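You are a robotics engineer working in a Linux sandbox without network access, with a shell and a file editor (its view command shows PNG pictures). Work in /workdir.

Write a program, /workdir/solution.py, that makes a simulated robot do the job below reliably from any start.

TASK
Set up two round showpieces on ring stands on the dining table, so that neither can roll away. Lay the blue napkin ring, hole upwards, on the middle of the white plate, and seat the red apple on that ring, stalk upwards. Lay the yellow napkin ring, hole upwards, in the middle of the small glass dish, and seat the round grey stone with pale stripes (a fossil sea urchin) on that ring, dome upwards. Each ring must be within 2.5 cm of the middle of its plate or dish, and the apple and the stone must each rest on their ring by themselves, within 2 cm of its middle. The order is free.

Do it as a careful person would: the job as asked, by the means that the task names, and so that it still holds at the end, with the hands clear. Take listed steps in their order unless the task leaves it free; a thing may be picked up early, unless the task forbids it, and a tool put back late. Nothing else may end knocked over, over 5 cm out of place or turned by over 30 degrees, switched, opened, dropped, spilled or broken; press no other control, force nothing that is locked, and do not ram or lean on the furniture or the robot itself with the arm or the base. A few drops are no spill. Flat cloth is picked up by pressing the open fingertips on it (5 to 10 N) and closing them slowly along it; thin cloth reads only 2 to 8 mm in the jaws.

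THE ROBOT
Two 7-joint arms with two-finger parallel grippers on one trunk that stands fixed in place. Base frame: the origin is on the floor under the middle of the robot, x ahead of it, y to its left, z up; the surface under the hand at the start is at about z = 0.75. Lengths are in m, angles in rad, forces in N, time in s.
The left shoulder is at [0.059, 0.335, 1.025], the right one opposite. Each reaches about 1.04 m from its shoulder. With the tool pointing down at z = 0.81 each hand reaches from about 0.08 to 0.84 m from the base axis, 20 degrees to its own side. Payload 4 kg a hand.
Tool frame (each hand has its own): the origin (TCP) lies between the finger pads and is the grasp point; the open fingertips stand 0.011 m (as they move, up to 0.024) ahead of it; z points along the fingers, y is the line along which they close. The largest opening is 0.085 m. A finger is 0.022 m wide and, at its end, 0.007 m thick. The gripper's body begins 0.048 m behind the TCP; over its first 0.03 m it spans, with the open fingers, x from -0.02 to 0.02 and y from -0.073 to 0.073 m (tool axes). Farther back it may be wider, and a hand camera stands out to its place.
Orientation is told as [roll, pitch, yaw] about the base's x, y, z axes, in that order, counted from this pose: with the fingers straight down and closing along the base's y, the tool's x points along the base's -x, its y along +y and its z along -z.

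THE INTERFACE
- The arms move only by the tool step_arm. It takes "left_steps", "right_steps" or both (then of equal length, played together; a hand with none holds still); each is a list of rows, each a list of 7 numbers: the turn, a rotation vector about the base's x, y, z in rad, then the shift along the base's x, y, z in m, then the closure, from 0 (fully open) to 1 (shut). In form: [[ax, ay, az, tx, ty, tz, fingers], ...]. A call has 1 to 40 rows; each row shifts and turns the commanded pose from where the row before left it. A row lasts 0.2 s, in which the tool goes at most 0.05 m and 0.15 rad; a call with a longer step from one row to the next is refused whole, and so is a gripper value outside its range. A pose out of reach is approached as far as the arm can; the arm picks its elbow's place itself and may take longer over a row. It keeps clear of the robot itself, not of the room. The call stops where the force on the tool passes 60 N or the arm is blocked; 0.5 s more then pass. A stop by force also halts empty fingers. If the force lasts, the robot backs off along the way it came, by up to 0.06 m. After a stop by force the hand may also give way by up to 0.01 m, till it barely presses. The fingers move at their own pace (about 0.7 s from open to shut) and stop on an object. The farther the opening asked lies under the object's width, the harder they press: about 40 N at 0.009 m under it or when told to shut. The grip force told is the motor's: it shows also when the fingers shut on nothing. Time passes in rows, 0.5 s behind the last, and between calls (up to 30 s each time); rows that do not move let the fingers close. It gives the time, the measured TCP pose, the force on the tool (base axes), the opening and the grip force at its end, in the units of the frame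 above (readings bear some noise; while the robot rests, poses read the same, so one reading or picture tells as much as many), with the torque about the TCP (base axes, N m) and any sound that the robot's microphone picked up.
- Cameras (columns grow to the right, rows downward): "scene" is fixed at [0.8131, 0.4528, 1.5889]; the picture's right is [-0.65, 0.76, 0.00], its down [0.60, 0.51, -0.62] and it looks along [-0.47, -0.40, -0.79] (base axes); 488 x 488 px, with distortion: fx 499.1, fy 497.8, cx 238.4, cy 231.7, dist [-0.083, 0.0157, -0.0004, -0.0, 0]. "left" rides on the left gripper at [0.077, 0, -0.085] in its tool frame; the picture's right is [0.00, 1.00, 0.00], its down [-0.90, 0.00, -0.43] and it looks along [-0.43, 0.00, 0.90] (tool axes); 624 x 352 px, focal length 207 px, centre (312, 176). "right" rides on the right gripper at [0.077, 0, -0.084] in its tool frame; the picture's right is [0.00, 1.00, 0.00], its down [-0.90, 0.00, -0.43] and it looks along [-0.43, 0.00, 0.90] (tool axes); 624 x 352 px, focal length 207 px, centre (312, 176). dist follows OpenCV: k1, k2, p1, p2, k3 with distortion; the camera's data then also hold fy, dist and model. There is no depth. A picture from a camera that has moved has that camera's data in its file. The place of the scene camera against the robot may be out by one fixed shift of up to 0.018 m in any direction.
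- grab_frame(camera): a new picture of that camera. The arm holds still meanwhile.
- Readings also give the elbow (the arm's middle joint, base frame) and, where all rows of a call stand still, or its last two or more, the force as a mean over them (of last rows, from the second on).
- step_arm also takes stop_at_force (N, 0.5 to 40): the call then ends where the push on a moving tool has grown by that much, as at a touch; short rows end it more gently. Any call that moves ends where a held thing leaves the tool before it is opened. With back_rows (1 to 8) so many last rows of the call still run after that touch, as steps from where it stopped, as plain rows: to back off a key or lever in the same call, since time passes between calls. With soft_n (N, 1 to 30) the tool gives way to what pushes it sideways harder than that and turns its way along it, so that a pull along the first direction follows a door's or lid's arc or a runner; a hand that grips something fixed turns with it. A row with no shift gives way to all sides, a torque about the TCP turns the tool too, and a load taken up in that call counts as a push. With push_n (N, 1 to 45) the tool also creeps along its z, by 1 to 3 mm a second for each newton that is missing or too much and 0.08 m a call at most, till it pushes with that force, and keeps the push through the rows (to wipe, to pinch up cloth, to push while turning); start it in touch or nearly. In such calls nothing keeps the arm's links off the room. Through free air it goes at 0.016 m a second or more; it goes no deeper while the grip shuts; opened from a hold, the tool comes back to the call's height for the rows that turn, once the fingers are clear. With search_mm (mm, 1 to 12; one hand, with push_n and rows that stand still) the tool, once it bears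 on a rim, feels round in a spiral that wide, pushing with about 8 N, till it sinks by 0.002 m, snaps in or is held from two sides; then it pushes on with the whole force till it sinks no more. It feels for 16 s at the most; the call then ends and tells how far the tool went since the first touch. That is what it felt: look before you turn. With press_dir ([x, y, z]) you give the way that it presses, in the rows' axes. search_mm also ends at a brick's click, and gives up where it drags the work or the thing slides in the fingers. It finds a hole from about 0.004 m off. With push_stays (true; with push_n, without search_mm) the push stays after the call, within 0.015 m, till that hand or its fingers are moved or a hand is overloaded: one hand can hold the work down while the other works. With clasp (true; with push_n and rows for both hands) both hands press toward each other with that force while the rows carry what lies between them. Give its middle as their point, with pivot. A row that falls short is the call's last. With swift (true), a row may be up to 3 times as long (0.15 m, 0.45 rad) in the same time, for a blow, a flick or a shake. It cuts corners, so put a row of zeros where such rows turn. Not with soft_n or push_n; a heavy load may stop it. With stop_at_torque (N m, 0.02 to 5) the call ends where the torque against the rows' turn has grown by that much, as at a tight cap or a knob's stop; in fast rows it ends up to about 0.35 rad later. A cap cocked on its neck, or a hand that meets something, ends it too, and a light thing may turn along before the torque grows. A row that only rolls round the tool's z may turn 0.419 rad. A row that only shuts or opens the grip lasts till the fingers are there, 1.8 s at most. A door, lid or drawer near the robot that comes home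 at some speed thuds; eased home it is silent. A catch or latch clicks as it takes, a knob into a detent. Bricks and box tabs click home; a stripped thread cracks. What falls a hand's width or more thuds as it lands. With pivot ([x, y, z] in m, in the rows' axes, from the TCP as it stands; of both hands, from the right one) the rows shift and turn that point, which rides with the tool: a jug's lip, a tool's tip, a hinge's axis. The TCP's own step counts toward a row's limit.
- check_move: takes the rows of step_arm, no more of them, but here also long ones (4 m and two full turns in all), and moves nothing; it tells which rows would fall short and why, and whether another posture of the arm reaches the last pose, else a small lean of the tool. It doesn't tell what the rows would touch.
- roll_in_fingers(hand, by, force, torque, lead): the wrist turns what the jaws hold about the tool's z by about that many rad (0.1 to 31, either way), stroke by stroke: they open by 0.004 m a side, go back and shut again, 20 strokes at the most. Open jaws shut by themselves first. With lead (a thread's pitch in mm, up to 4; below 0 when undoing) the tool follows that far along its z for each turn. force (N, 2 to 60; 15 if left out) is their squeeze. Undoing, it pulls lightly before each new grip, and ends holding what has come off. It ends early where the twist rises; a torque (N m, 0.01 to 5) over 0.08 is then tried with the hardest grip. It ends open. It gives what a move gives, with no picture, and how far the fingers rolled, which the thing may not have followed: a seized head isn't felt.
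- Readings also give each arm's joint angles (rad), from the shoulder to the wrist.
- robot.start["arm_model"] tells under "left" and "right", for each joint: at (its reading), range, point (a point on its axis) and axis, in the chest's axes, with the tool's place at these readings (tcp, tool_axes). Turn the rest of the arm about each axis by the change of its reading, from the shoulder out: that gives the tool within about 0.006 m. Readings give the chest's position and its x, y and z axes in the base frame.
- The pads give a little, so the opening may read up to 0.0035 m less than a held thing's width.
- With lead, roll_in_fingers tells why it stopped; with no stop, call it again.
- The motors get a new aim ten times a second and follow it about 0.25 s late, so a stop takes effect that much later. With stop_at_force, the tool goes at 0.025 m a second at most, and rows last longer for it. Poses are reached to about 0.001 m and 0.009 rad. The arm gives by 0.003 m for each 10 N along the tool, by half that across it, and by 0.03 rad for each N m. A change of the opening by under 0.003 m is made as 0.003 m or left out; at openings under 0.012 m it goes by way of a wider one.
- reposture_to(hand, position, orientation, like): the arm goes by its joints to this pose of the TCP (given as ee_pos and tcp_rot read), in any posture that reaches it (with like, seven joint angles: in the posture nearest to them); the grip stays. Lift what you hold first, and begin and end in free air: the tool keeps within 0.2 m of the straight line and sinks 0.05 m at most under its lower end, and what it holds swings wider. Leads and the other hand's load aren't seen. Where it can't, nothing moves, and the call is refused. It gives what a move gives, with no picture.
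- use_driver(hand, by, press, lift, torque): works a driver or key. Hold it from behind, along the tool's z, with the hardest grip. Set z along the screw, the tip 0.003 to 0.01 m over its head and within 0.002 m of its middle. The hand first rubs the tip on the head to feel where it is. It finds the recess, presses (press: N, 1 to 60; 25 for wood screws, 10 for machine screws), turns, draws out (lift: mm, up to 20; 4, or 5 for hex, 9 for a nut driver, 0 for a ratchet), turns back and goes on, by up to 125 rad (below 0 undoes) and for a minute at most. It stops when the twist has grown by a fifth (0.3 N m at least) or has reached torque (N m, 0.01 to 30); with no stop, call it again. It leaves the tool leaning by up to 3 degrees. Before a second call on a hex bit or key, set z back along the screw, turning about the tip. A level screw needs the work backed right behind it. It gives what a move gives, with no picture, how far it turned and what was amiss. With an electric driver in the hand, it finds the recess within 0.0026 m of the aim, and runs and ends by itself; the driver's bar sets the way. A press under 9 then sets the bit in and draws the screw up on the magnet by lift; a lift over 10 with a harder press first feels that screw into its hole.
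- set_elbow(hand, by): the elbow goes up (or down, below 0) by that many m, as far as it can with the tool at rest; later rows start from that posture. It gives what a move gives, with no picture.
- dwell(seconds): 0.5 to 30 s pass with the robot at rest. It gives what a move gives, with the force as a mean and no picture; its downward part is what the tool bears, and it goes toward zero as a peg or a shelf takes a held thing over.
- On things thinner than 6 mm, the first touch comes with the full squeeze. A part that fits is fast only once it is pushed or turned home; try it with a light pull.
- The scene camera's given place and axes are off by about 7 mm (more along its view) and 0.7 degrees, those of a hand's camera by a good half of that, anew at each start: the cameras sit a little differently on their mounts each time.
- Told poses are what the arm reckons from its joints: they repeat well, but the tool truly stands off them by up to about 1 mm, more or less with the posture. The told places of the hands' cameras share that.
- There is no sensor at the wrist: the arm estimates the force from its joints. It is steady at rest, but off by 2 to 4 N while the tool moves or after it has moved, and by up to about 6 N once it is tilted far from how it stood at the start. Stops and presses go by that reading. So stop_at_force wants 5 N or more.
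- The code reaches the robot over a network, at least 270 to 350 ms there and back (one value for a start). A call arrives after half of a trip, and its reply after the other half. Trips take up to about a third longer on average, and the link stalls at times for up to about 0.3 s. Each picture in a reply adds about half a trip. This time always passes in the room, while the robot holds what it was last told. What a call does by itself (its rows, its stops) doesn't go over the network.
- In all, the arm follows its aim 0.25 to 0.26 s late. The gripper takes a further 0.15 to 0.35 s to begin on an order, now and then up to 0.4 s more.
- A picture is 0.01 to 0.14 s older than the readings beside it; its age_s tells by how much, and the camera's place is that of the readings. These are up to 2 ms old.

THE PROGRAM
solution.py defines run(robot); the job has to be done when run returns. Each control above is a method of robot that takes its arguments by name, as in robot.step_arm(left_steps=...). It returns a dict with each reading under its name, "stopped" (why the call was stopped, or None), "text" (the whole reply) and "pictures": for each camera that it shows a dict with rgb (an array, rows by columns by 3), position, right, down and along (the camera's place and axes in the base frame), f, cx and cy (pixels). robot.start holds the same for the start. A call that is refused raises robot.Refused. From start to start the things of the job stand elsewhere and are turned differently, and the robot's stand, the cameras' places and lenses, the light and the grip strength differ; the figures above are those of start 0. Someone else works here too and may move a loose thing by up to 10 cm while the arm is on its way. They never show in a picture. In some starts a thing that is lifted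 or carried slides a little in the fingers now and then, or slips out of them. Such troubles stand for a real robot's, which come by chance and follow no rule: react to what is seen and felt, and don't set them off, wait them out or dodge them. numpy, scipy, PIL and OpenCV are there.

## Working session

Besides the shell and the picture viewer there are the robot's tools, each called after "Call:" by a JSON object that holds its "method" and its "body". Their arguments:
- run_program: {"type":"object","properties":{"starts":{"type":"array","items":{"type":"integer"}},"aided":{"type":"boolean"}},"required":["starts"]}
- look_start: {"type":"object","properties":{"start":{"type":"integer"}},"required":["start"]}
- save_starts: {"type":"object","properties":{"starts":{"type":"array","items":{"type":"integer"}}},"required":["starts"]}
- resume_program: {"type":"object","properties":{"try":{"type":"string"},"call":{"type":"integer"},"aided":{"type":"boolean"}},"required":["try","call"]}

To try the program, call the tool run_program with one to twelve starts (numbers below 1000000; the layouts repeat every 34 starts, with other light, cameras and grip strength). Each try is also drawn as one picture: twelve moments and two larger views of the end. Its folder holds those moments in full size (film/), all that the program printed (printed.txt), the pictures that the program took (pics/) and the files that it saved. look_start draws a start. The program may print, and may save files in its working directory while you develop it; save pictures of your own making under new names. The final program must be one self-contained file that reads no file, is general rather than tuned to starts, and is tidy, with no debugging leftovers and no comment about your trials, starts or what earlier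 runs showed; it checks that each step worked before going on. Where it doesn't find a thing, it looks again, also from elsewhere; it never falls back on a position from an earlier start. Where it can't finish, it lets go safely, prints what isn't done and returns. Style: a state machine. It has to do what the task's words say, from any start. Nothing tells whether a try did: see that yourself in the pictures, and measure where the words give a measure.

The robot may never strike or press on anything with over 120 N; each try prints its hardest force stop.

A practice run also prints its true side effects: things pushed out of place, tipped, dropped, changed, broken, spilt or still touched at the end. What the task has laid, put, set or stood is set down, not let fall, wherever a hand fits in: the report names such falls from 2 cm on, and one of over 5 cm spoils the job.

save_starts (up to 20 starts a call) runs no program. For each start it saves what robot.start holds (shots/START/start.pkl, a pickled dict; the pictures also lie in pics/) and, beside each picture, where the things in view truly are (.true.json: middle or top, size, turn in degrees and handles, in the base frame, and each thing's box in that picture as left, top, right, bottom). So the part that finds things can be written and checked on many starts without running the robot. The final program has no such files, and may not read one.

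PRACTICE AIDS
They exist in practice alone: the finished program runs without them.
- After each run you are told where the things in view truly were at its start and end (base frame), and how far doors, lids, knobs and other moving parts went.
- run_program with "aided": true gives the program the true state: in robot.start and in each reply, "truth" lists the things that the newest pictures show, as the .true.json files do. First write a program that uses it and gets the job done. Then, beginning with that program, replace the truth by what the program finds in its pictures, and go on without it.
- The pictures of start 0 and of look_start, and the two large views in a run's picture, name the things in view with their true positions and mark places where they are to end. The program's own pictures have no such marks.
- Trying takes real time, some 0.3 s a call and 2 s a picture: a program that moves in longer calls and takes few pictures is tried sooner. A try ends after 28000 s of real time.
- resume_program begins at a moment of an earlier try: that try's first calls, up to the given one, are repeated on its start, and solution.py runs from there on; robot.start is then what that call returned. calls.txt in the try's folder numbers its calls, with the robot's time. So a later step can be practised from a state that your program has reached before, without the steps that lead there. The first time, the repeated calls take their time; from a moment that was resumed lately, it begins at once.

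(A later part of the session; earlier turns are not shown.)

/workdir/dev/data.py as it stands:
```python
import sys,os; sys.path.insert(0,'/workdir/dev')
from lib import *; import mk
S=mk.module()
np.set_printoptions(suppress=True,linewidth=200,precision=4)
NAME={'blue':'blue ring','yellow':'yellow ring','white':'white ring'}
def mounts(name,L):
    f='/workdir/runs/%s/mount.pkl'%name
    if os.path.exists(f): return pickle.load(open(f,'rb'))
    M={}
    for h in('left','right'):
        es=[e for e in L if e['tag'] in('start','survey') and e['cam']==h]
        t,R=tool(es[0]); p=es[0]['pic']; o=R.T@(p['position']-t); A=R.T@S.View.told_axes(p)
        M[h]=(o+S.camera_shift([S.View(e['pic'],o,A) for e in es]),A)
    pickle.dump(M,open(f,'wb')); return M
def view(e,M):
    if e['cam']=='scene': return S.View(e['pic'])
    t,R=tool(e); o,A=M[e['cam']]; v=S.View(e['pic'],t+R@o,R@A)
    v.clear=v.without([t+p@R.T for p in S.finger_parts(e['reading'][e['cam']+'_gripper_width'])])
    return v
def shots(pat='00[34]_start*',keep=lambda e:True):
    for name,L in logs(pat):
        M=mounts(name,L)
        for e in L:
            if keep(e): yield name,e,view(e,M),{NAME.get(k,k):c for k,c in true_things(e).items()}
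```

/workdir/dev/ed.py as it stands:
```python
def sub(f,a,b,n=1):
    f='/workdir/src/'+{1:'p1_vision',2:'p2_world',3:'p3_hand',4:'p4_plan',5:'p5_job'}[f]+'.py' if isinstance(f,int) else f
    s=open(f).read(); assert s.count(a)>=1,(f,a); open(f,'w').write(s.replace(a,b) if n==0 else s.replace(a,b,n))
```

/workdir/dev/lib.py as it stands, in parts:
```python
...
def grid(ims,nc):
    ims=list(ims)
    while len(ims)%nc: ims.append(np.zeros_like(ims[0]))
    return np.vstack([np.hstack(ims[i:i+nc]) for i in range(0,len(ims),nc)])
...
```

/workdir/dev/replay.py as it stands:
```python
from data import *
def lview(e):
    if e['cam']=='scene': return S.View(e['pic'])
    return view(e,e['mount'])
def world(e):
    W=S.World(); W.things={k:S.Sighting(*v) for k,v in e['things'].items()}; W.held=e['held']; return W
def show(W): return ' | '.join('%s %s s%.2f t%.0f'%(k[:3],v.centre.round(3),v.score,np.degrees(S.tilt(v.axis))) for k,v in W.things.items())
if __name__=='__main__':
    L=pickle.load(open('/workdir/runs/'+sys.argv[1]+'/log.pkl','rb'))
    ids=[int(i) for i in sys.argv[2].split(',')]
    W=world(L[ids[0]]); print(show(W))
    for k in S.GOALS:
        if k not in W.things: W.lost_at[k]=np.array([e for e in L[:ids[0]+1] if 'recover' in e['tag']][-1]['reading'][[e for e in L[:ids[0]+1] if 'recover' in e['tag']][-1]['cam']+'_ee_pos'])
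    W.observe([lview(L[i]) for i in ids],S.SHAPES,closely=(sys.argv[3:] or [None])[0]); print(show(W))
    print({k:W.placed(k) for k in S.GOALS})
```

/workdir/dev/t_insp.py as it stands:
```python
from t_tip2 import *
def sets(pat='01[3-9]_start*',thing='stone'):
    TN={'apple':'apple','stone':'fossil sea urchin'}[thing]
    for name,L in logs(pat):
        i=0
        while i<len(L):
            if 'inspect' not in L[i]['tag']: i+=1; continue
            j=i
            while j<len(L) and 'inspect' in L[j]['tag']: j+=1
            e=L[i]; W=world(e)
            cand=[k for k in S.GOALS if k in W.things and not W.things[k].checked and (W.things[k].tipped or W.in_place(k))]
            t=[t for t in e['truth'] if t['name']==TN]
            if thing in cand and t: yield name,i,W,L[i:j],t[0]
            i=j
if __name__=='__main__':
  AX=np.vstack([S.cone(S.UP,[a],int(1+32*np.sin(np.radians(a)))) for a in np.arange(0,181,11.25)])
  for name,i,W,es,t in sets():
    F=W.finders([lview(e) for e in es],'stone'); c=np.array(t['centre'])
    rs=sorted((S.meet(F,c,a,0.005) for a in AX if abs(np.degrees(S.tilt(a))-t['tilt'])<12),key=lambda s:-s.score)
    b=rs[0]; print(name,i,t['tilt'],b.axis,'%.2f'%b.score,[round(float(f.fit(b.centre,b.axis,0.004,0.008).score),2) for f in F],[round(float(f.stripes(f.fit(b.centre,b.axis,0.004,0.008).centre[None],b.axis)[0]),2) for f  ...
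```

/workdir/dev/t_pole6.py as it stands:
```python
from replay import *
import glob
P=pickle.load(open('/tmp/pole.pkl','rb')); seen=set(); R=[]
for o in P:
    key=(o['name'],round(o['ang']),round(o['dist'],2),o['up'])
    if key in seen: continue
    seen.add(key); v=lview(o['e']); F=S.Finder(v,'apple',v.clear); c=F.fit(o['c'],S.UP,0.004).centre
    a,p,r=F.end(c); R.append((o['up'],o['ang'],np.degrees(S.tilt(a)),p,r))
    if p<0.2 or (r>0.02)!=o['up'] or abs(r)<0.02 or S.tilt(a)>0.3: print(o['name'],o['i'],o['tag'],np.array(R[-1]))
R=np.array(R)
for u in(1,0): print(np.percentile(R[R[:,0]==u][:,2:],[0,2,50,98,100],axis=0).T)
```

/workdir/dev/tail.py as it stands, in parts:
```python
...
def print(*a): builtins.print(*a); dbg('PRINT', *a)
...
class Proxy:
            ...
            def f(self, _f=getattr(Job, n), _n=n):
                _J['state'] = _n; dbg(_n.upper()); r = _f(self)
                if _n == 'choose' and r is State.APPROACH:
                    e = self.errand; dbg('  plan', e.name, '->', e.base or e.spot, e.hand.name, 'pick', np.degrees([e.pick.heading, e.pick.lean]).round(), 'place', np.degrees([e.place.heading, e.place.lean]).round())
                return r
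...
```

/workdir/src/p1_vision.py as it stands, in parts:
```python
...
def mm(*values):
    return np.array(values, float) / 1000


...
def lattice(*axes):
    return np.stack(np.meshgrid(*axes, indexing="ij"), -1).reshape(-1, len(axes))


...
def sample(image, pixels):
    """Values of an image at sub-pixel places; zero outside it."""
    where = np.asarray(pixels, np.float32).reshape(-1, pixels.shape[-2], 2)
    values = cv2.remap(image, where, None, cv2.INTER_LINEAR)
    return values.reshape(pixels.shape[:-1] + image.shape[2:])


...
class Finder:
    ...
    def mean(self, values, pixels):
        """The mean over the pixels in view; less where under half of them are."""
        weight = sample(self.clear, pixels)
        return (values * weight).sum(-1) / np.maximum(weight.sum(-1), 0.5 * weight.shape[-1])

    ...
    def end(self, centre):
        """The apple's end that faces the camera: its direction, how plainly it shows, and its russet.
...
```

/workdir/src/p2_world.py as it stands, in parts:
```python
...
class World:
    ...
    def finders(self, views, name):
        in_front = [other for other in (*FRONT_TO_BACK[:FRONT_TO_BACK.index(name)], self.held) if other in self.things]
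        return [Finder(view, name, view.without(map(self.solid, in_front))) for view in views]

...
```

View /workdir/dev/m1.png

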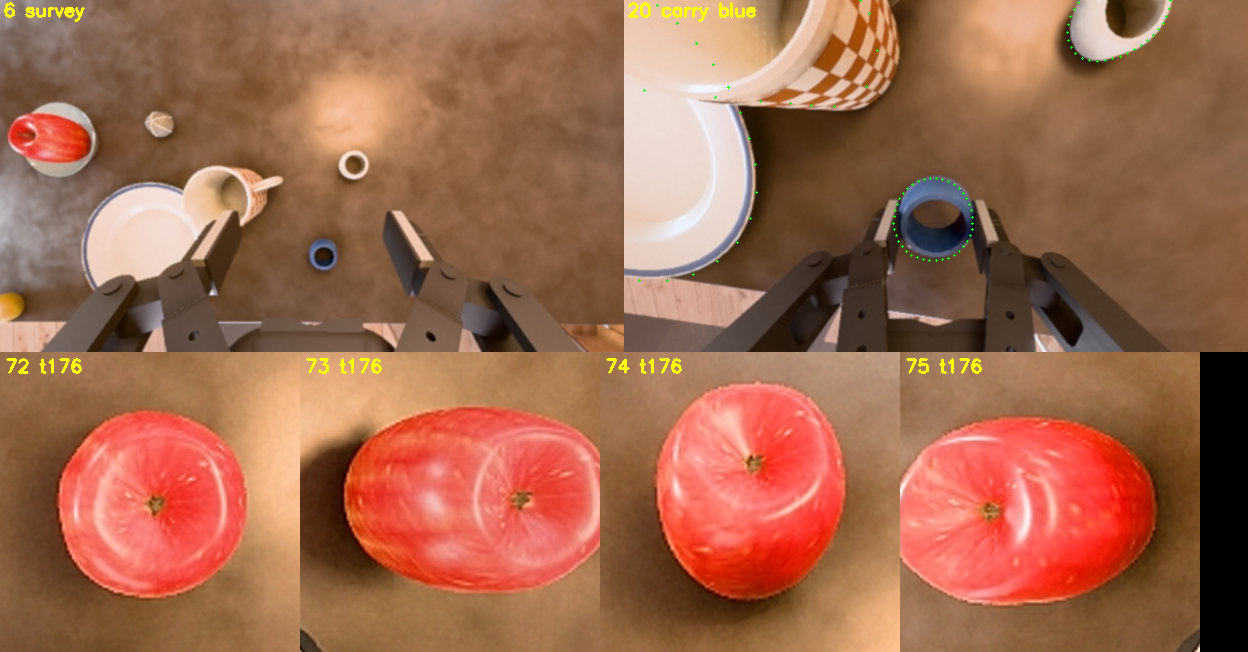

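```bash
cd /workdir; cat > /tmp/e6.py <<'EOF'
import sys,re; sys.path.insert(0,'/workdir/dev')
from ed import sub
sub(1,'''        dip = np.log(np.percentile(r[:, 2], 25, axis=1) / r[:, 0].mean(1)) * sample(self.clear, pixels).min(1)
''','''        core, _, skin = np.maximum(r - g + b, 1).transpose(1, 0, 2)
        dip = np.log(np.percentile(skin, 25, axis=1) / core.mean(1)) * sample(self.clear, pixels).min(1)
''')
sub(3,'''    root = lattice(mm(-18, 18), [0.018, inner + 0.031], mm(-62, -75))
    palm = lattice(mm(-12, 12), mm(-30, 0, 30), mm(-49, -70))
    link = np.vstack([knuckle, root])
''','''    root = lattice(mm(-18, 18), mm(18, 73), mm(-62, -75))
    palm = lattice(mm(-12, 12), mm(-30, 0, 30), mm(-49, -70))
    link = np.linspace(knuckle, root, 4).reshape(-1, 3)
''')
EOF
python3 /tmp/e6.py; cd dev; cat > t_x.py <<'EOF'
from replay import *
ims=[]
for run,i in(('017_start40',20),('017_start40',18),('017_start41',79),('017_start40',6)):
    e=pickle.load(open('/workdir/runs/%s/log.pkl'%run,'rb'))[i]; v=lview(e); im=cv2.resize(np.clip(v.smooth[...,::-1]*1.6,0,255).astype(np.uint8),(624,352))
    cv2.drawContours(im,cv2.findContours((v.clear<0.5).astype(np.uint8),cv2.RETR_LIST,cv2.CHAIN_APPROX_NONE)[0],-1,(0,255,0),1); ims.append(im[150:])
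cv2.imwrite('m1.png',grid(ims,2))
L=pickle.load(open('/workdir/runs/017_start41/log.pkl','rb')); W=world(L[72]); vs=[lview(L[i]) for i in range(72,76)]; F=W.finders(vs,'apple'); k=W.things['apple']; print([f.end(k.centre) for f in F])
EOF
python3 t_x.py; cp m1.png m2.png; python3 t_pole6.py | cut -c1-150 | tail -22; sed -i '/old=S.SHAPES/d; /asym + /d' t_lie.py; python3 t_lie.py
```

```text
[(array([ 0.0249, -0.0996,  0.9947]), np.float64(0.9878264341517182), np.float32(-0.07805653)), (array([ 0.0661, -0.2251,  0.9721]), np.float64(0.006507151118415676), np.float32(-0.06926099)), (array([ 0.0041, -0.0373,  0.9993]), np.float64(0.2984792449196476), np.float32(-0.07664989)), (array([-0.1555, -0.0378,  0.9871]), np.float64(0.1765204548745829), np.float32(-0.046548508))]
011_start7 18 18 approach apple [ 1.     35.6413  1.9684  0.5756  0.0171]
011_start7 22 22 approach apple [ 1.     40.3213  4.648   0.3491  0.0167]
011_start9 24 24 approach apple [ 1.     24.5053 20.1716  0.4292  0.1764]
012_start10 59 59 set_down apple [ 0.     12.6041 17.6497  0.7023 -0.0383]
012_start10 61 61 approach apple [ 0.     39.1579 15.3098  0.084  -0.1217]
012_start10 79 79 approach apple [ 0.     39.6585 15.9326  0.084  -0.0816]
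012_start14 37 37 release apple [ 0.     37.5531 17.2393  0.084  -0.0746]
013_start8 91 91 inspect stone [ 1.     40.9654  8.4888  0.1763  0.1222]
014_start14 77 77 inspect  [ 1.     41.3579 13.4246  0.084   0.1332]
014_start14 85 85 inspect  [ 1.     42.052   9.2355  0.1763  0.1188]
015_start17 70 70 inspect  [ 1.     20.2073 23.8015  0.      0.0621]
015_start18 42 42 release apple [ 0.     38.7242 16.1653  0.084  -0.0993]
015_start18 51 51 inspect  [ 0.     40.2359 13.2967  0.0674 -0.0642]
015_start18 52 52 inspect  [ 0.     38.6751 14.2614  0.084  -0.0338]
015_start18 97 97 inspect  [ 1.     42.6303  9.4066  0.1763  0.1145]
[[ 0.109   0.6962  4.772  13.4605 23.8015]
 [ 0.      0.2647  0.8079  0.9818  1.    ]
 [ 0.0167  0.0385  0.1022  0.1473  0.1764]]
[[ 1.1286  1.3556  8.7969 17.3953 17.6497]
 [ 0.0674  0.0777  0.8718  0.9913  0.997 ]
 [-0.1337 -0.1262 -0.0752 -0.0366 -0.0338]]
013_start11 23 true 103 est 90 [-1. -0. -0.] [-0.3 p0.00 r+0.03] [-1.0 p0.10 r-0.03] [-1.0 p0.00 r+0.02] [-0.0 p0.00 r+0.05]
013_start8 40 true 59 est 63 [ 0.33 -0.83  0.45] [+0.1 p0.00 r+0.03] [+1.0 p0.58 r+0.15] [+0.2 p0.00 r+0.02] [+1.0 p0.01 r+0.09]
014_start14 26 true 38 est 38 [0.39 0.47 0.79] [+1.0 p0.35 r+0.14] [+0.6 p0.00 r+0.06] [+1.0 p1.00 r+0.15] [+1.0 p0.08 r+0.07] [+0.2 p0.00 r+0.06]
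015_start18 33 true 83 est 90 [ 0.38  0.92 -0.  ] [+0.2 p0.00 r+0.06] [-0.6 p0.00 r+0.01] [+1.0 p0.08 r+0.06] [-0.3 p0.00 r+0.03]
015_start18 50 true 176 est 177 [-0.02  0.04 -1.  ] [-1.0 p1.00 r-0.05] [-1.0 p0.07 r-0.05] [-1.0 p0.08 r-0.04] [-1.0 p0.35 r-0.07]
015_start18 60 true 92 est 90 [-0.92  0.38 -0.  ] [+0.4 p0.00 r+0.05] [-1.0 p0.06 r-0.04] [+0.5 p0.00 r+0.07] [-0.5 p0.00 r-0.02]
015_start19 38 true 80 est 90 [-0. -1. -0.] [+0.7 p0.00 r+0.07] [+0.6 p0.00 r+0.07] [+0.1 p0.00 r-0.01] [+1.0 p0.02 r+0.05]
015_start19 55 true 176 est 176 [-0.06  0.02 -1.  ] [-1.0 p1.00 r-0.07] [-1.0 p0.26 r-0.03] [-1.0 p0.43 r-0.07] [-1.0 p0.08 r-0.08]
016_start34 43 true 51 est 48 [0.54 0.51 0.67] [+1.0 p0.01 r+0.05] [+0.6 p0.00 r+0.13] [+1.0 p0.95 r+0.15] [+0.1 p0.00 r-0.02] [+0.3 p0.00 r+0.11]
016_start36 40 true 61 est 64 [0.6  0.68 0.43] [+0.6 p0.00 r+0.04] [+0.6 p0.00 r+0.04] [+1.0 p0.81 r+0.17] [+0.4 p0.00 r+0.02] [-0.3 p0.00 r+0.06]
016_start36 53 true 86 est 90 [ 0.71  0.71 -0.  ] [+0.5 p0.00 r+0.05] [-0.7 p0.00 r+0.04] [+1.0 p0.06 r+0.06] [-0.4 p0.00 r+0.00] [-1.0 p0.00 r-0.05]
016_start37 33 true 99 est 90 [ 0.71  0.71 -0.  ] [+0.4 p0.00 r+0.04] [+1.0 p0.11 r+0.01] [+0.7 p0.00 r+0.01] [-0.5 p0.00 r+0.01] [+0.4 p0.00 r+0.05]
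016_start37 57 true 176 est 178 [ 0.03 -0.01 -1.  ] [-1.0 p1.00 r-0.02] [-1.0 p0.42 r-0.05] [-1.0 p0.55 r-0.04] [-1.0 p0.01 r-0.02]
016_start37 67 true 97 est 102 [-0.96  0.18 -0.2 ] [-0.6 p0.00 r+0.08] [-1.0 p0.19 r-0.01] [-0.2 p0.00 r+0.01] [-0.3 p0.00 r+0.03]
016_start37 77 true 97 est 78 [ 0.97 -0.16  0.2 ] [+0.5 p0.00 r+0.06] [+1.0 p0.22 r-0.01] [+0.2 p0.00 r-0.00] [-0.4 p0.00 r+0.05]
016_start37 87 true 97 est 104 [-0.94  0.24 -0.25] [-0.6 p0.00 r+0.07] [-1.0 p0.20 r-0.02] [-0.2 p0.00 r+0.01] [-0.2 p0.00 r+0.03]
016_start37 94 true 88 est 90 [-0.92  0.38  0.  ] [-0.5 p0.00 r+0.04] [-1.0 p0.01 r+0.00] [-0.4 p0.00 r+0.00] [+0.5 p0.00 r+0.05]
017_start39 42 true 99 est 90 [-0.92 -0.38 -0.  ] [+0.1 p0.00 r+0.03] [-0.1 p0.00 r+0.03] [-1.0 p0.07 r-0.01] [+0.3 p0.00 r-0.02] [-0.3 p0.00 r+0.03]
017_start40 36 true 20 est 21 [-0.31 -0.2   0.93] [+1.0 p0.81 r+0.15] [+1.0 p0.00 r-0.02] [+1.0 p0.00 r+0.06] [+1.0 p0.58 r+0.12] [+1.0 p0.85 r+0.12]
017_start40 53 true 81 est 90 [-0.2   0.98  0.  ] [-0.0 p0.00 r+0.04] [-0.4 p0.00 r+0.05] [+0.5 p0.00 r-0.01] [-0.1 p0.00 r-0.01]
017_start41 25 true 35 est 33 [0.35 0.41 0.84] [+1.0 p0.43 r+0.13] [+1.0 p0.00 r-0.03] [+1.0 p0.99 r+0.17] [+1.0 p0.08 r+0.10] [+0.3 p0.00 r+0.07]
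017_start41 48 true 101 est 90 [-0.2  -0.98  0.  ] [-0.6 p0.00 r+0.04] [-0.6 p0.00 r+0.03] [-0.6 p0.00 r+0.02] [+1.0 p0.00 r-0.02] [+1.0 p0.00 r+0.04]
017_start41 72 true 176 est 174 [-0.06  0.1  -0.99] [-1.0 p0.99 r-0.08] [-1.0 p0.00 r-0.08] [-1.0 p0.27 r-0.08] [-1.0 p0.18 r-0.06]
017_start41 104 true 97 est 108 [-0.86  0.4  -0.31] [-1.0 p0.12 r-0.05] [-0.5 p0.00 r-0.04]
017_start43 43 true 95 est 90 [-0. -1.  0.] [-0.7 p0.00 r+0.03] [+0.4 p0.00 r+0.01] [-1.0 p0.00 r-0.03] [+0.2 p0.00 r+0.03]
```

View /workdir/dev/m2.png

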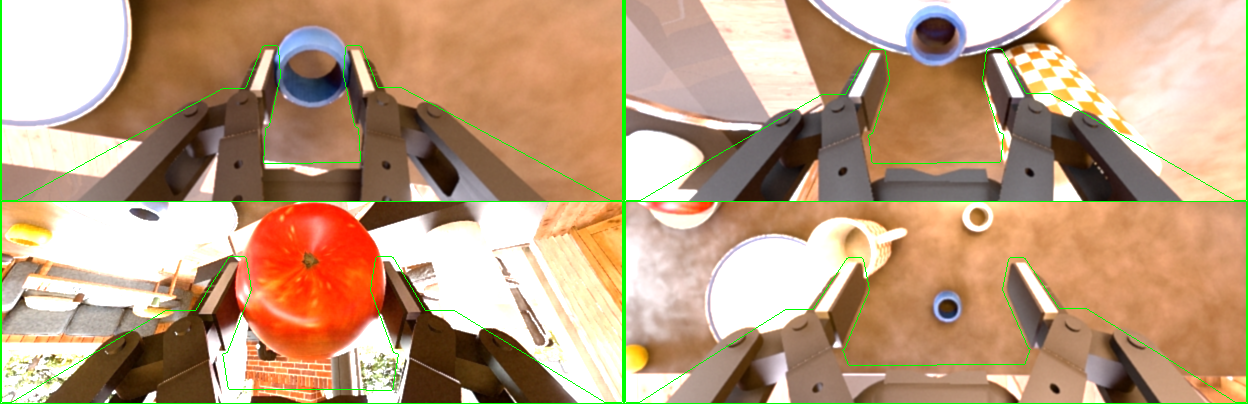

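```bash
cd /workdir; wc -l src/*.py; cat src/p1_vision.py
```

```text
  413 src/p1_vision.py
  211 src/p2_world.py
  204 src/p3_hand.py
  107 src/p4_plan.py
  353 src/p5_job.py
 1288 total
"""Seat an apple and a fossil sea urchin on napkin rings, on a plate and in a dish.

Every thing on the table is a solid of revolution that is found by fitting its
outline to a picture. A state machine picks the next errand from what was last
seen, carries it out with one hand, and looks again before it goes on.
"""
from collections import Counter
from dataclasses import dataclass, replace
from enum import Enum, auto

import cv2
import numpy as np
from scipy.spatial.transform import Rotation

UP = np.array([0.0, 0.0, 1.0])
TABLE = 0.75
CELL = 0.002
# The area that is searched, as points at the table's height; columns run along x and rows along y.
CELLS = np.dstack(np.meshgrid(np.arange(0.22, 1.0, CELL), np.arange(-0.7, 0.7, CELL), TABLE))


# ---------------------------------------------------------------- geometry

def mm(*values):
    return np.array(values, float) / 1000


def unit(v):
    return v / np.maximum(np.linalg.norm(v, axis=-1, keepdims=True), 1e-9)


def level(heading):
    return np.stack([np.cos(heading), np.sin(heading), np.zeros_like(heading)], -1)


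def turns(count):
    return np.linspace(0, 2 * np.pi, count, endpoint=False)


def lattice(*axes):
    return np.stack(np.meshgrid(*axes, indexing="ij"), -1).reshape(-1, len(axes))


def square(span, count):
    steps = np.linspace(-span, span, count)
    return lattice(steps, steps, [0])


def ramp(value, low, high):
    return np.clip((value - low) / (high - low), 0, 1)


def gap(a, b):
    """Distance between two points as seen from above."""
    return np.linalg.norm((a - b)[..., :2], axis=-1)


def tilt(axis):
    return np.arccos(np.clip(axis[..., 2], -1, 1))


def cone(axis, degrees, count):
    """Directions at these angles from an axis."""
    angles = np.radians(degrees)
    return lathe(np.column_stack([np.sin(angles), np.cos(angles)]), axis, count)


def lathe(profile, axis=UP, count=60):
    """Points of a (radius, height) profile turned about an axis."""
    first = unit(np.cross(axis, [0.6, 0.8, 0.01]))
    spokes = level(turns(count))[:, :2] @ np.array([first, np.cross(axis, first)])
    return (profile[:, :1, None] * spokes + profile[:, 1:, None] * axis).reshape(-1, 3)


# ---------------------------------------------------------------- the things

@dataclass(frozen=True, eq=False)
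class Shape:
    """A solid of revolution, as (radius, height) pairs about its middle."""
    kind: str
    colour: str
    body: np.ndarray
    circles: tuple = ()     # further edges that show from above
    waist: float = 0.0      # height at which it is gripped
    bite: float = 0.006     # how far the fingertips reach beyond the waist
    least: float = 0.52     # the score from which it counts as found

    @property
    def radius(self):
        return self.body[:, 0].max()

    @property
    def half_height(self):
        return -self.body[:, 1].min()


RING = mm((21.2, -13), (22.7, -9), (23.5, -3), (23.5, 3), (22.7, 9), (21.2, 13))
RING_HOLE = (mm((16.5, 13)),)
APPLE = mm((20, -32.5), (29.5, -28), (34.5, -17), (37, -4), (37, 4), (34.5, 17), (29, 28), (20, 32.5))
STONE = mm((17.8, -13.5), (21.1, -7), (18, 3), (14, 8), (8.5, 12), (3.5, 14))
STONE_STRIPED = mm((20, -2), (18.8, 1.5), (17.5, 4.5), (14.5, 8), (11, 11), (8, 12.5))
STONE_BASE = mm((3, -13.5), (7, -13.5), (10.5, -13.5), (13.5, -13.5))
SHAPES = {
    "plate": Shape("vessel", "pale", mm((55, -11), (116, 9)), (mm((108, 8)),)),
    "dish": Shape("vessel", "pale", mm((28, -16), (60, 16))),
    "mug": Shape("vessel", "pale", mm((42, -50), (43, 50)), (mm((43, 50)),), least=0.46),
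    "apple": Shape("piece", "red", APPLE, waist=0.0035, bite=0.012),
    "stone": Shape("piece", "striped", STONE, waist=-0.007),
    "blue ring": Shape("ring", "blue", RING, RING_HOLE),
    "yellow ring": Shape("ring", "yellow", RING, RING_HOLE),
    "white ring": Shape("ring", "pale", RING, RING_HOLE),
}
# Inner surfaces, as (radius, height over the table) pairs.
BOWLS = {"plate": mm((70, 5), (82, 15), (116, 22)), "dish": mm((32, 4), (60, 32))}
HANDLE = mm((56, 32), (64, 32), (72, 30), (78, 20), (78, 5), (78, -10), (75, -24), (66, -30), (56, -30))
FRONT_TO_BACK = ("mug", "apple", "stone", "blue ring", "yellow ring", "white ring", "dish", "plate")
# What goes onto what. The apple has left the dish before the yellow ring is laid there.
GOALS = {"blue ring": "plate", "apple": "blue ring", "yellow ring": "dish", "stone": "yellow ring"}
UPRIGHT = 0.3           # a smaller tilt counts as none
CENTRED = 0.012         # a smaller offset counts as in the middle


@dataclass(frozen=True, eq=False)
class Sighting:
    centre: np.ndarray
    axis: np.ndarray
    score: float = 0.0
    distance: float = 0.0   # from the camera that saw it
    checked: bool = False   # the axis has been seen, not just assumed

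    @property
    def tipped(self):
        return tilt(self.axis) > UPRIGHT


# ---------------------------------------------------------------- pictures

def sample(image, pixels):
    """Values of an image at sub-pixel places; zero outside it."""
    where = np.asarray(pixels, np.float32).reshape(-1, pixels.shape[-2], 2)
    values = cv2.remap(image, where, None, cv2.INTER_LINEAR)
    return values.reshape(pixels.shape[:-1] + image.shape[2:])


def slopes(tones):
    """Edge power in an image, as a vector at twice the edge normal's angle."""
    gx = cv2.Scharr(tones, cv2.CV_32F, 1, 0, scale=1 / 32)
    gy = cv2.Scharr(tones, cv2.CV_32F, 0, 1, scale=1 / 32)
    return cv2.merge([(gx * gx - gy * gy).sum(2), 2 * (gx * gy).sum(2)])


class View:
    """One picture with its camera, its edges and its colour classes."""

    def __init__(self, picture, position=None, axes=None):
        self.exact = position is not None   # the camera's place has been calibrated
        self.position = picture["position"] if position is None else position
        self.axes = self.told_axes(picture) if axes is None else axes
        self.lens = np.array([[picture["f"], 0, picture["cx"] - 0.5],
                              [0, picture.get("fy", picture["f"]), picture["cy"] - 0.5],
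                              [0, 0, 1]])
        rgb = np.ascontiguousarray(picture["rgb"])
        if "dist" in picture:
            rgb = cv2.undistort(rgb, self.lens, np.array(picture["dist"], float))
        self.smooth = cv2.GaussianBlur(rgb.astype(np.float32), (0, 0), 0.7)

        r, g, b = cv2.split(self.smooth)
        mean = (r + g + b) / 3 + 20
        self.shade = np.log(g + b + 20)
        self.colours = {
            "red": ramp((r - 2 * g + b) / mean, 0.35, 0.7),
            "yellow": ramp(1.5 * g - 0.5 * r - b, 25, 50),
            "blue": ramp((b - r) / mean, -0.15, 0.05),
            "pale": np.log(b + 20) / 0.4,
            "striped": self.shade,
        }
        self.vivid = np.max([self.colours[colour] for colour in ("red", "yellow", "blue")], 0)

        r, g, b = cv2.split(16 * np.sqrt(self.smooth))
        self.tones = cv2.merge([(r + g + b) / 3, 1.2 * (r - g), 0.7 * (r + g) - 1.4 * b])
        self.slopes = slopes(self.tones)

        self.clear = np.zeros(rgb.shape[:2], np.float32)    # 1 where nothing is in the way
        self.clear[2:-2, 2:-2] = 1

    @staticmethod
    def told_axes(picture):
        columns = np.column_stack([picture["right"], picture["down"], picture["along"]])
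        return Rotation.from_matrix(columns).as_matrix()

    def project(self, points):
        q = (points - self.position) @ (self.axes @ self.lens.T)
        return np.clip(q[..., :2] / np.maximum(q[..., 2:], 1e-3), -1e4, 1e4)

    def edge(self, pixels, normals):
        """How well an edge with these normals shows at the pixels, from 0 to 1."""
        u, v = normals.T
        found = sample(self.slopes, pixels)
        power = found[..., 0] * (u * u - v * v) + found[..., 1] * 2 * u * v
        strength = np.sqrt(np.maximum(power, 0))
        return strength / (strength + 10)

    def contour(self, offsets, centre, count):
        """Evenly spread points of a solid's outline, and their outward normals in the picture."""
        pixels = self.project(centre + offsets)
        hull = cv2.convexHull(pixels.astype(np.float32), returnPoints=False).ravel()
        hull = np.append(hull, hull[0])
        run = np.append(0, np.cumsum(np.linalg.norm(np.diff(pixels[hull], axis=0), axis=1)))
        stops = np.linspace(0, run[-1], count, endpoint=False)
        points = np.column_stack([np.interp(stops, run, part) for part in offsets[hull].T])
        pixels = self.project(centre + points)
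        along = unit(np.roll(pixels, -1, 0) - np.roll(pixels, 1, 0))
        return points, along[:, ::-1] * [1, -1]

    def without(self, solids):
        """The mask of clear pixels with the outlines of these point sets taken out."""
        clear = self.clear.copy()
        for points in solids:
            if np.all((points - self.position) @ self.axes[:, 2] > 0.005):
                hull = cv2.convexHull(np.round(self.project(points)).astype(np.int32))
                cv2.fillConvexPoly(clear, hull, 0)
                cv2.polylines(clear, [hull], True, 0, 3)
        return clear

    def even(self):
        """Which cells of the area show a surface without edges."""
        tones = cv2.GaussianBlur(self.from_above(self.tones, TABLE), (0, 0), 1)
        return (np.linalg.norm(slopes(tones), axis=2) < 30) & (self.from_above(self.clear, TABLE) > 0.5)

    def from_above(self, image, height):
        """The image laid on a level plane, with one pixel for each cell."""
        corner = np.append(CELLS[0, 0, :2], height) - self.position
        warp = self.lens @ self.axes.T @ np.column_stack([[CELL, 0, 0], [0, CELL, 0], corner])
        return cv2.warpPerspective(image, warp, CELLS.shape[1::-1], flags=cv2.INTER_LINEAR | cv2.WARP_INVERSE_MAP)


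class Finder:
    """Looks for one thing in one view."""

    def __init__(self, view, name, clear):
        self.view, self.name, self.clear = view, name, clear
        self.shape = SHAPES[name]
        self.colour = view.colours[self.shape.colour]

    def showing(self, centre, axis=UP):
        """The share of the thing's outline that is in plain view."""
        if (centre - self.view.position) @ self.view.axes[:, 2] < 0.05:
            return 0.0
        points, _ = self.view.contour(lathe(self.shape.body, axis), centre, 48)
        return sample(self.clear, self.view.project(centre + points)).mean()

    def mean(self, values, pixels):
        """The mean over the pixels in view; less where under half of them are."""
        weight = sample(self.clear, pixels)
        return (values * weight).sum(-1) / np.maximum(weight.sum(-1), 0.5 * weight.shape[-1])

    def scores(self, centres, axis):
        """How well the thing would explain the picture at each of these neighbouring places."""
        view, middle = self.view, centres.mean(0)
        edges = []
        for profile in (*self.shape.circles, self.shape.body):
            points, normals = view.contour(lathe(profile, axis), middle, 56)
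            pixels = view.project(centres[:, None] + points)
            edges.append(self.mean(view.edge(pixels, normals), pixels))
        size = view.lens[0, 0] * self.shape.radius / np.linalg.norm(middle - view.position)
        step = normals * max(1.5, 0.12 * size)
        if self.shape.colour == "striped":
            grey = ramp(self.mean(sample(view.vivid, pixels - step), pixels), 0.6, 0.2)
            look = grey * (self.stripes(centres, axis) + self.flat_base(centres, axis))
        else:
            contrast = sample(self.colour, pixels - step) - sample(self.colour, pixels + step)
            look = self.mean(np.clip(contrast, -1, 1), pixels)
        return np.sqrt(np.mean(edges, 0) * np.maximum(look, 0.01))

    def stripes(self, centres, axis):
        """How clearly five pale stripes run down the stone's dome, where that faces the camera."""
        points = lathe(STONE_STRIPED, axis)
        facing = ramp(unit(points - self.shape.waist * axis) @ unit(self.view.position - centres.mean(0)), 0.1, 0.5)
        pixels = self.view.project(centres[:, None] + points)
        shade = sample(self.view.shade, pixels).reshape(len(centres), -1, 60)
        rise = shade - np.maximum(np.roll(shade, 4, -1), np.roll(shade, -4, -1))
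        rise = np.tanh(rise / 0.08).reshape(len(centres), -1) * sample(self.clear, pixels) * facing
        return (rise.reshape(len(centres), -1, 12).sum(1) / (facing.reshape(-1, 12).sum(0) + 2)).max(-1)

    def flat_base(self, centres, axis):
        """How clearly the stone's base shows as an even disc, if it faces the camera."""
        view = self.view
        facing = ramp(axis @ unit(centres.mean(0) - view.position), 0.2, 0.9)
        if not facing:
            return 0.0
        points, normals = view.contour(lathe(self.shape.body[:1], axis), centres.mean(0), 40)
        border = view.project(centres[:, None] + points)
        disc = view.project(centres[:, None] + lathe(STONE_BASE, axis, 24))
        spread = np.linalg.norm(sample(view.tones, disc).std(-2), axis=-1)
        plain = ramp(spread, 11, 3) * (1 - sample(view.vivid, disc).mean(-1))
        return 1.3 * facing * plain * self.mean(view.edge(border, normals), border)

    def fit(self, centre, axis, span, depth=0.0, pull=0.0):
        """The best place within `span` sideways and `depth` along the line of sight.

        With `pull`, a place loses that much score for each metre that it lies off the given one.
        """
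        given, ray = centre, unit(centre - self.view.position)
        moves = np.array([[span, 0, 0], [0, span, 0], depth * ray])
        for count in (11, 5, 5):
            steps = np.linspace(-1, 1, count)
            centres = centre + lattice(steps, steps, np.linspace(-1, 1, 5) if depth else [0]) @ moves
            scores = self.scores(centres, axis) - pull * np.linalg.norm(centres - given, axis=1)
            centre = centres[np.argmax(scores)]
            moves *= np.array([2 / (count - 1), 2 / (count - 1), 0.5])[:, None]
        return Sighting(centre, axis, scores.max(), np.linalg.norm(centre - self.view.position))

    def end(self, centre):
        """The apple's end that faces the camera: its direction, how plainly it shows, and its russet.

        That is positive for the stalk's brown hollow, and negative for the calyx, a green speck on red.
        """
        facing = unit(self.view.position - centre)
        axes = cone(facing, np.arange(0, 55, 3), 48)
        circles = lathe(mm((3, 0), (6, 0), (15, 0)), facing, 24)
        pixels = self.view.project(centre + 0.022 * axes[:, None] + circles)
        r, g, b = sample(self.view.smooth, pixels).reshape(len(axes), 3, -1, 3).transpose(3, 0, 1, 2) + 10
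        core, _, skin = np.maximum(r - g + b, 1).transpose(1, 0, 2)
        dip = np.log(np.percentile(skin, 25, axis=1) / core.mean(1)) * sample(self.clear, pixels).min(1)
        best = np.argmax(dip)
        r, g, b = r[best], g[best], b[best]
        russet = np.mean((g[1] - b[1]) / (abs(r[1] - b[1]) + 10) + np.log(g[1] / r[1] * r[0] / g[0]) / 4) - 0.11
        return axes[best], ramp(dip[best], 0.25, 0.45) * ramp(axes[best] @ facing, 0.55, 1), russet

    def handle(self, centre):
        """How clearly a handle stands out from the mug near this place, on each side."""
        centre = self.fit(centre, UP, 0.005 if self.view.exact else 0.03).centre
        pixels = self.view.project(centre + lathe(HANDLE)).reshape(len(HANDLE), -1, 2)
        pale = sample(self.colour, pixels)
        rise = np.clip(pale - np.maximum(np.roll(pale, 4, 1), np.roll(pale, -4, 1)), -1, 1)
        return (rise * sample(self.view.without([centre + lathe(self.shape.body)]), pixels)).mean(0)

    def candidates(self, fell_at=None):
        """Likely places: rims of pale things, patches of a strong colour, the hub of the stone's stripes.

        A stone that fell may hide its stripes, and is sought as a round patch of edges near that place.
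        """
        view, shape = self.view, self.shape
        striped = shape.colour == "striped" and fell_at is None
        rim, rise = shape.body[-1] if striped or shape.colour == "pale" else (shape.radius, 0.005)
        height = TABLE + shape.half_height + rise
        clear = view.from_above(self.clear, height)
        if shape.colour == "striped":
            clear *= 1 - view.from_above(cv2.dilate(view.vivid, np.ones((3, 3))), height)
        reach = int(shape.radius / CELL) + 8
        y, x = np.mgrid[-reach:reach + 1, -reach:reach + 1] * CELL
        radius, angle = np.hypot(x, y), np.arctan2(y, x)

        def match(layer, weight, wave=1):
            return cv2.filter2D(layer * clear, -1, weight * wave / weight.sum())

        def patch(layer):
            return match(layer, radius < rim) - match(layer, radius > rim + 0.005)

        if striped:
            lines = cv2.morphologyEx(view.from_above(view.shade, height), cv2.MORPH_TOPHAT, np.ones((5, 5)))
            lines, band = ramp(lines, 0.03, 0.2), (radius > rim) & (radius < 0.75 * shape.radius)
            response = np.hypot(match(lines, band, np.cos(5 * angle)), match(lines, band, np.sin(5 * angle)))
        elif shape.colour in ("pale", "striped"):
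            found = slopes(view.from_above(view.tones, height))
            strength = np.sqrt(np.linalg.norm(found, axis=2)) + 1e-3
            straight, slanted = np.moveaxis(found, 2, 0) / (strength * (strength + 10))
            band = np.exp(-((radius - rim) / 0.003) ** 2)
            response = match(straight, band, np.cos(2 * angle)) + match(slanted, band, np.sin(2 * angle))
            if fell_at is not None:
                response += patch(strength / (strength + 10))
                response *= gap(CELLS, fell_at) < 0.15
        else:
            response = patch(view.from_above(self.colour, height))
        peaks = (response >= cv2.dilate(response, np.ones((11, 11)))) & (response > 0.03)
        best = np.argsort(-response[peaks])[:12 if striped else 6]
        return CELLS[peaks][best] + shape.half_height * UP


def meet(finders, centre, axis, span):
    """Fit a thing in each view, and put it where the lines of sight to these fits meet."""
    fits = [finder.fit(centre, axis, span, 0.008) for finder in finders]
    rays = [unit(seen.centre - finder.view.position) for seen, finder in zip(fits, finders)]
    weights = [(seen.score ** 2 + 1e-6) * (1.01 * np.eye(3) - np.outer(ray, ray)) for seen, ray in zip(fits, rays)]
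    centre = np.linalg.solve(sum(weights), sum(weight @ seen.centre for weight, seen in zip(weights, fits)))
    score = np.mean([finder.scores(centre + square(0.002, 5), axis).max() for finder in finders])
    return Sighting(centre, axis, score, min(seen.distance for seen in fits))


def best_axis(finders, centre, axes, span):
    """The best sighting near a place with one of these axes."""
    around = centre + square(span, 9)
    likely = sorted(axes, key=lambda axis: -sum(finder.scores(around, axis).max() for finder in finders))
    return max((meet(finders, centre, axis, span) for axis in likely[:8]), key=lambda seen: seen.score)


def orient(finders, seen):
    """The sighting with the axis that the views agree on; upright unless another is clearly better."""
    name, upright = finders[0].name, meet(finders, seen.centre, UP, 0.008)
    if name == "apple":
        ends, plainness, russet = map(np.array, zip(*(finder.end(upright.centre) for finder in finders)))
        axes = ends[[np.argmax(plainness)]] if plainness.max() > 0.2 else level(turns(32))
        best = best_axis(finders, upright.centre, axes, 0.006)
        best = replace(best, axis=np.copysign(1, (plainness * russet) @ ends @ best.axis) * best.axis)
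        return best if best.tipped else upright
    tilts = np.arange(22.5, 181 if name == "stone" else 91, 22.5)
    axes = np.vstack([cone(UP, [angle], int(1 + 16 * np.sin(np.radians(angle)))) for angle in tilts])
    best = best_axis(finders, seen.centre, axes, 0.012)
    for spread in (10, 5):
        best = best_axis(finders, best.centre, [best.axis, *cone(best.axis, [spread], 8)], 0.004)
    if name != "stone":
        best = replace(best, axis=np.copysign(1, best.axis[2]) * best.axis)
    return best if best.tipped and best.score > upright.score + 0.03 else upright
```

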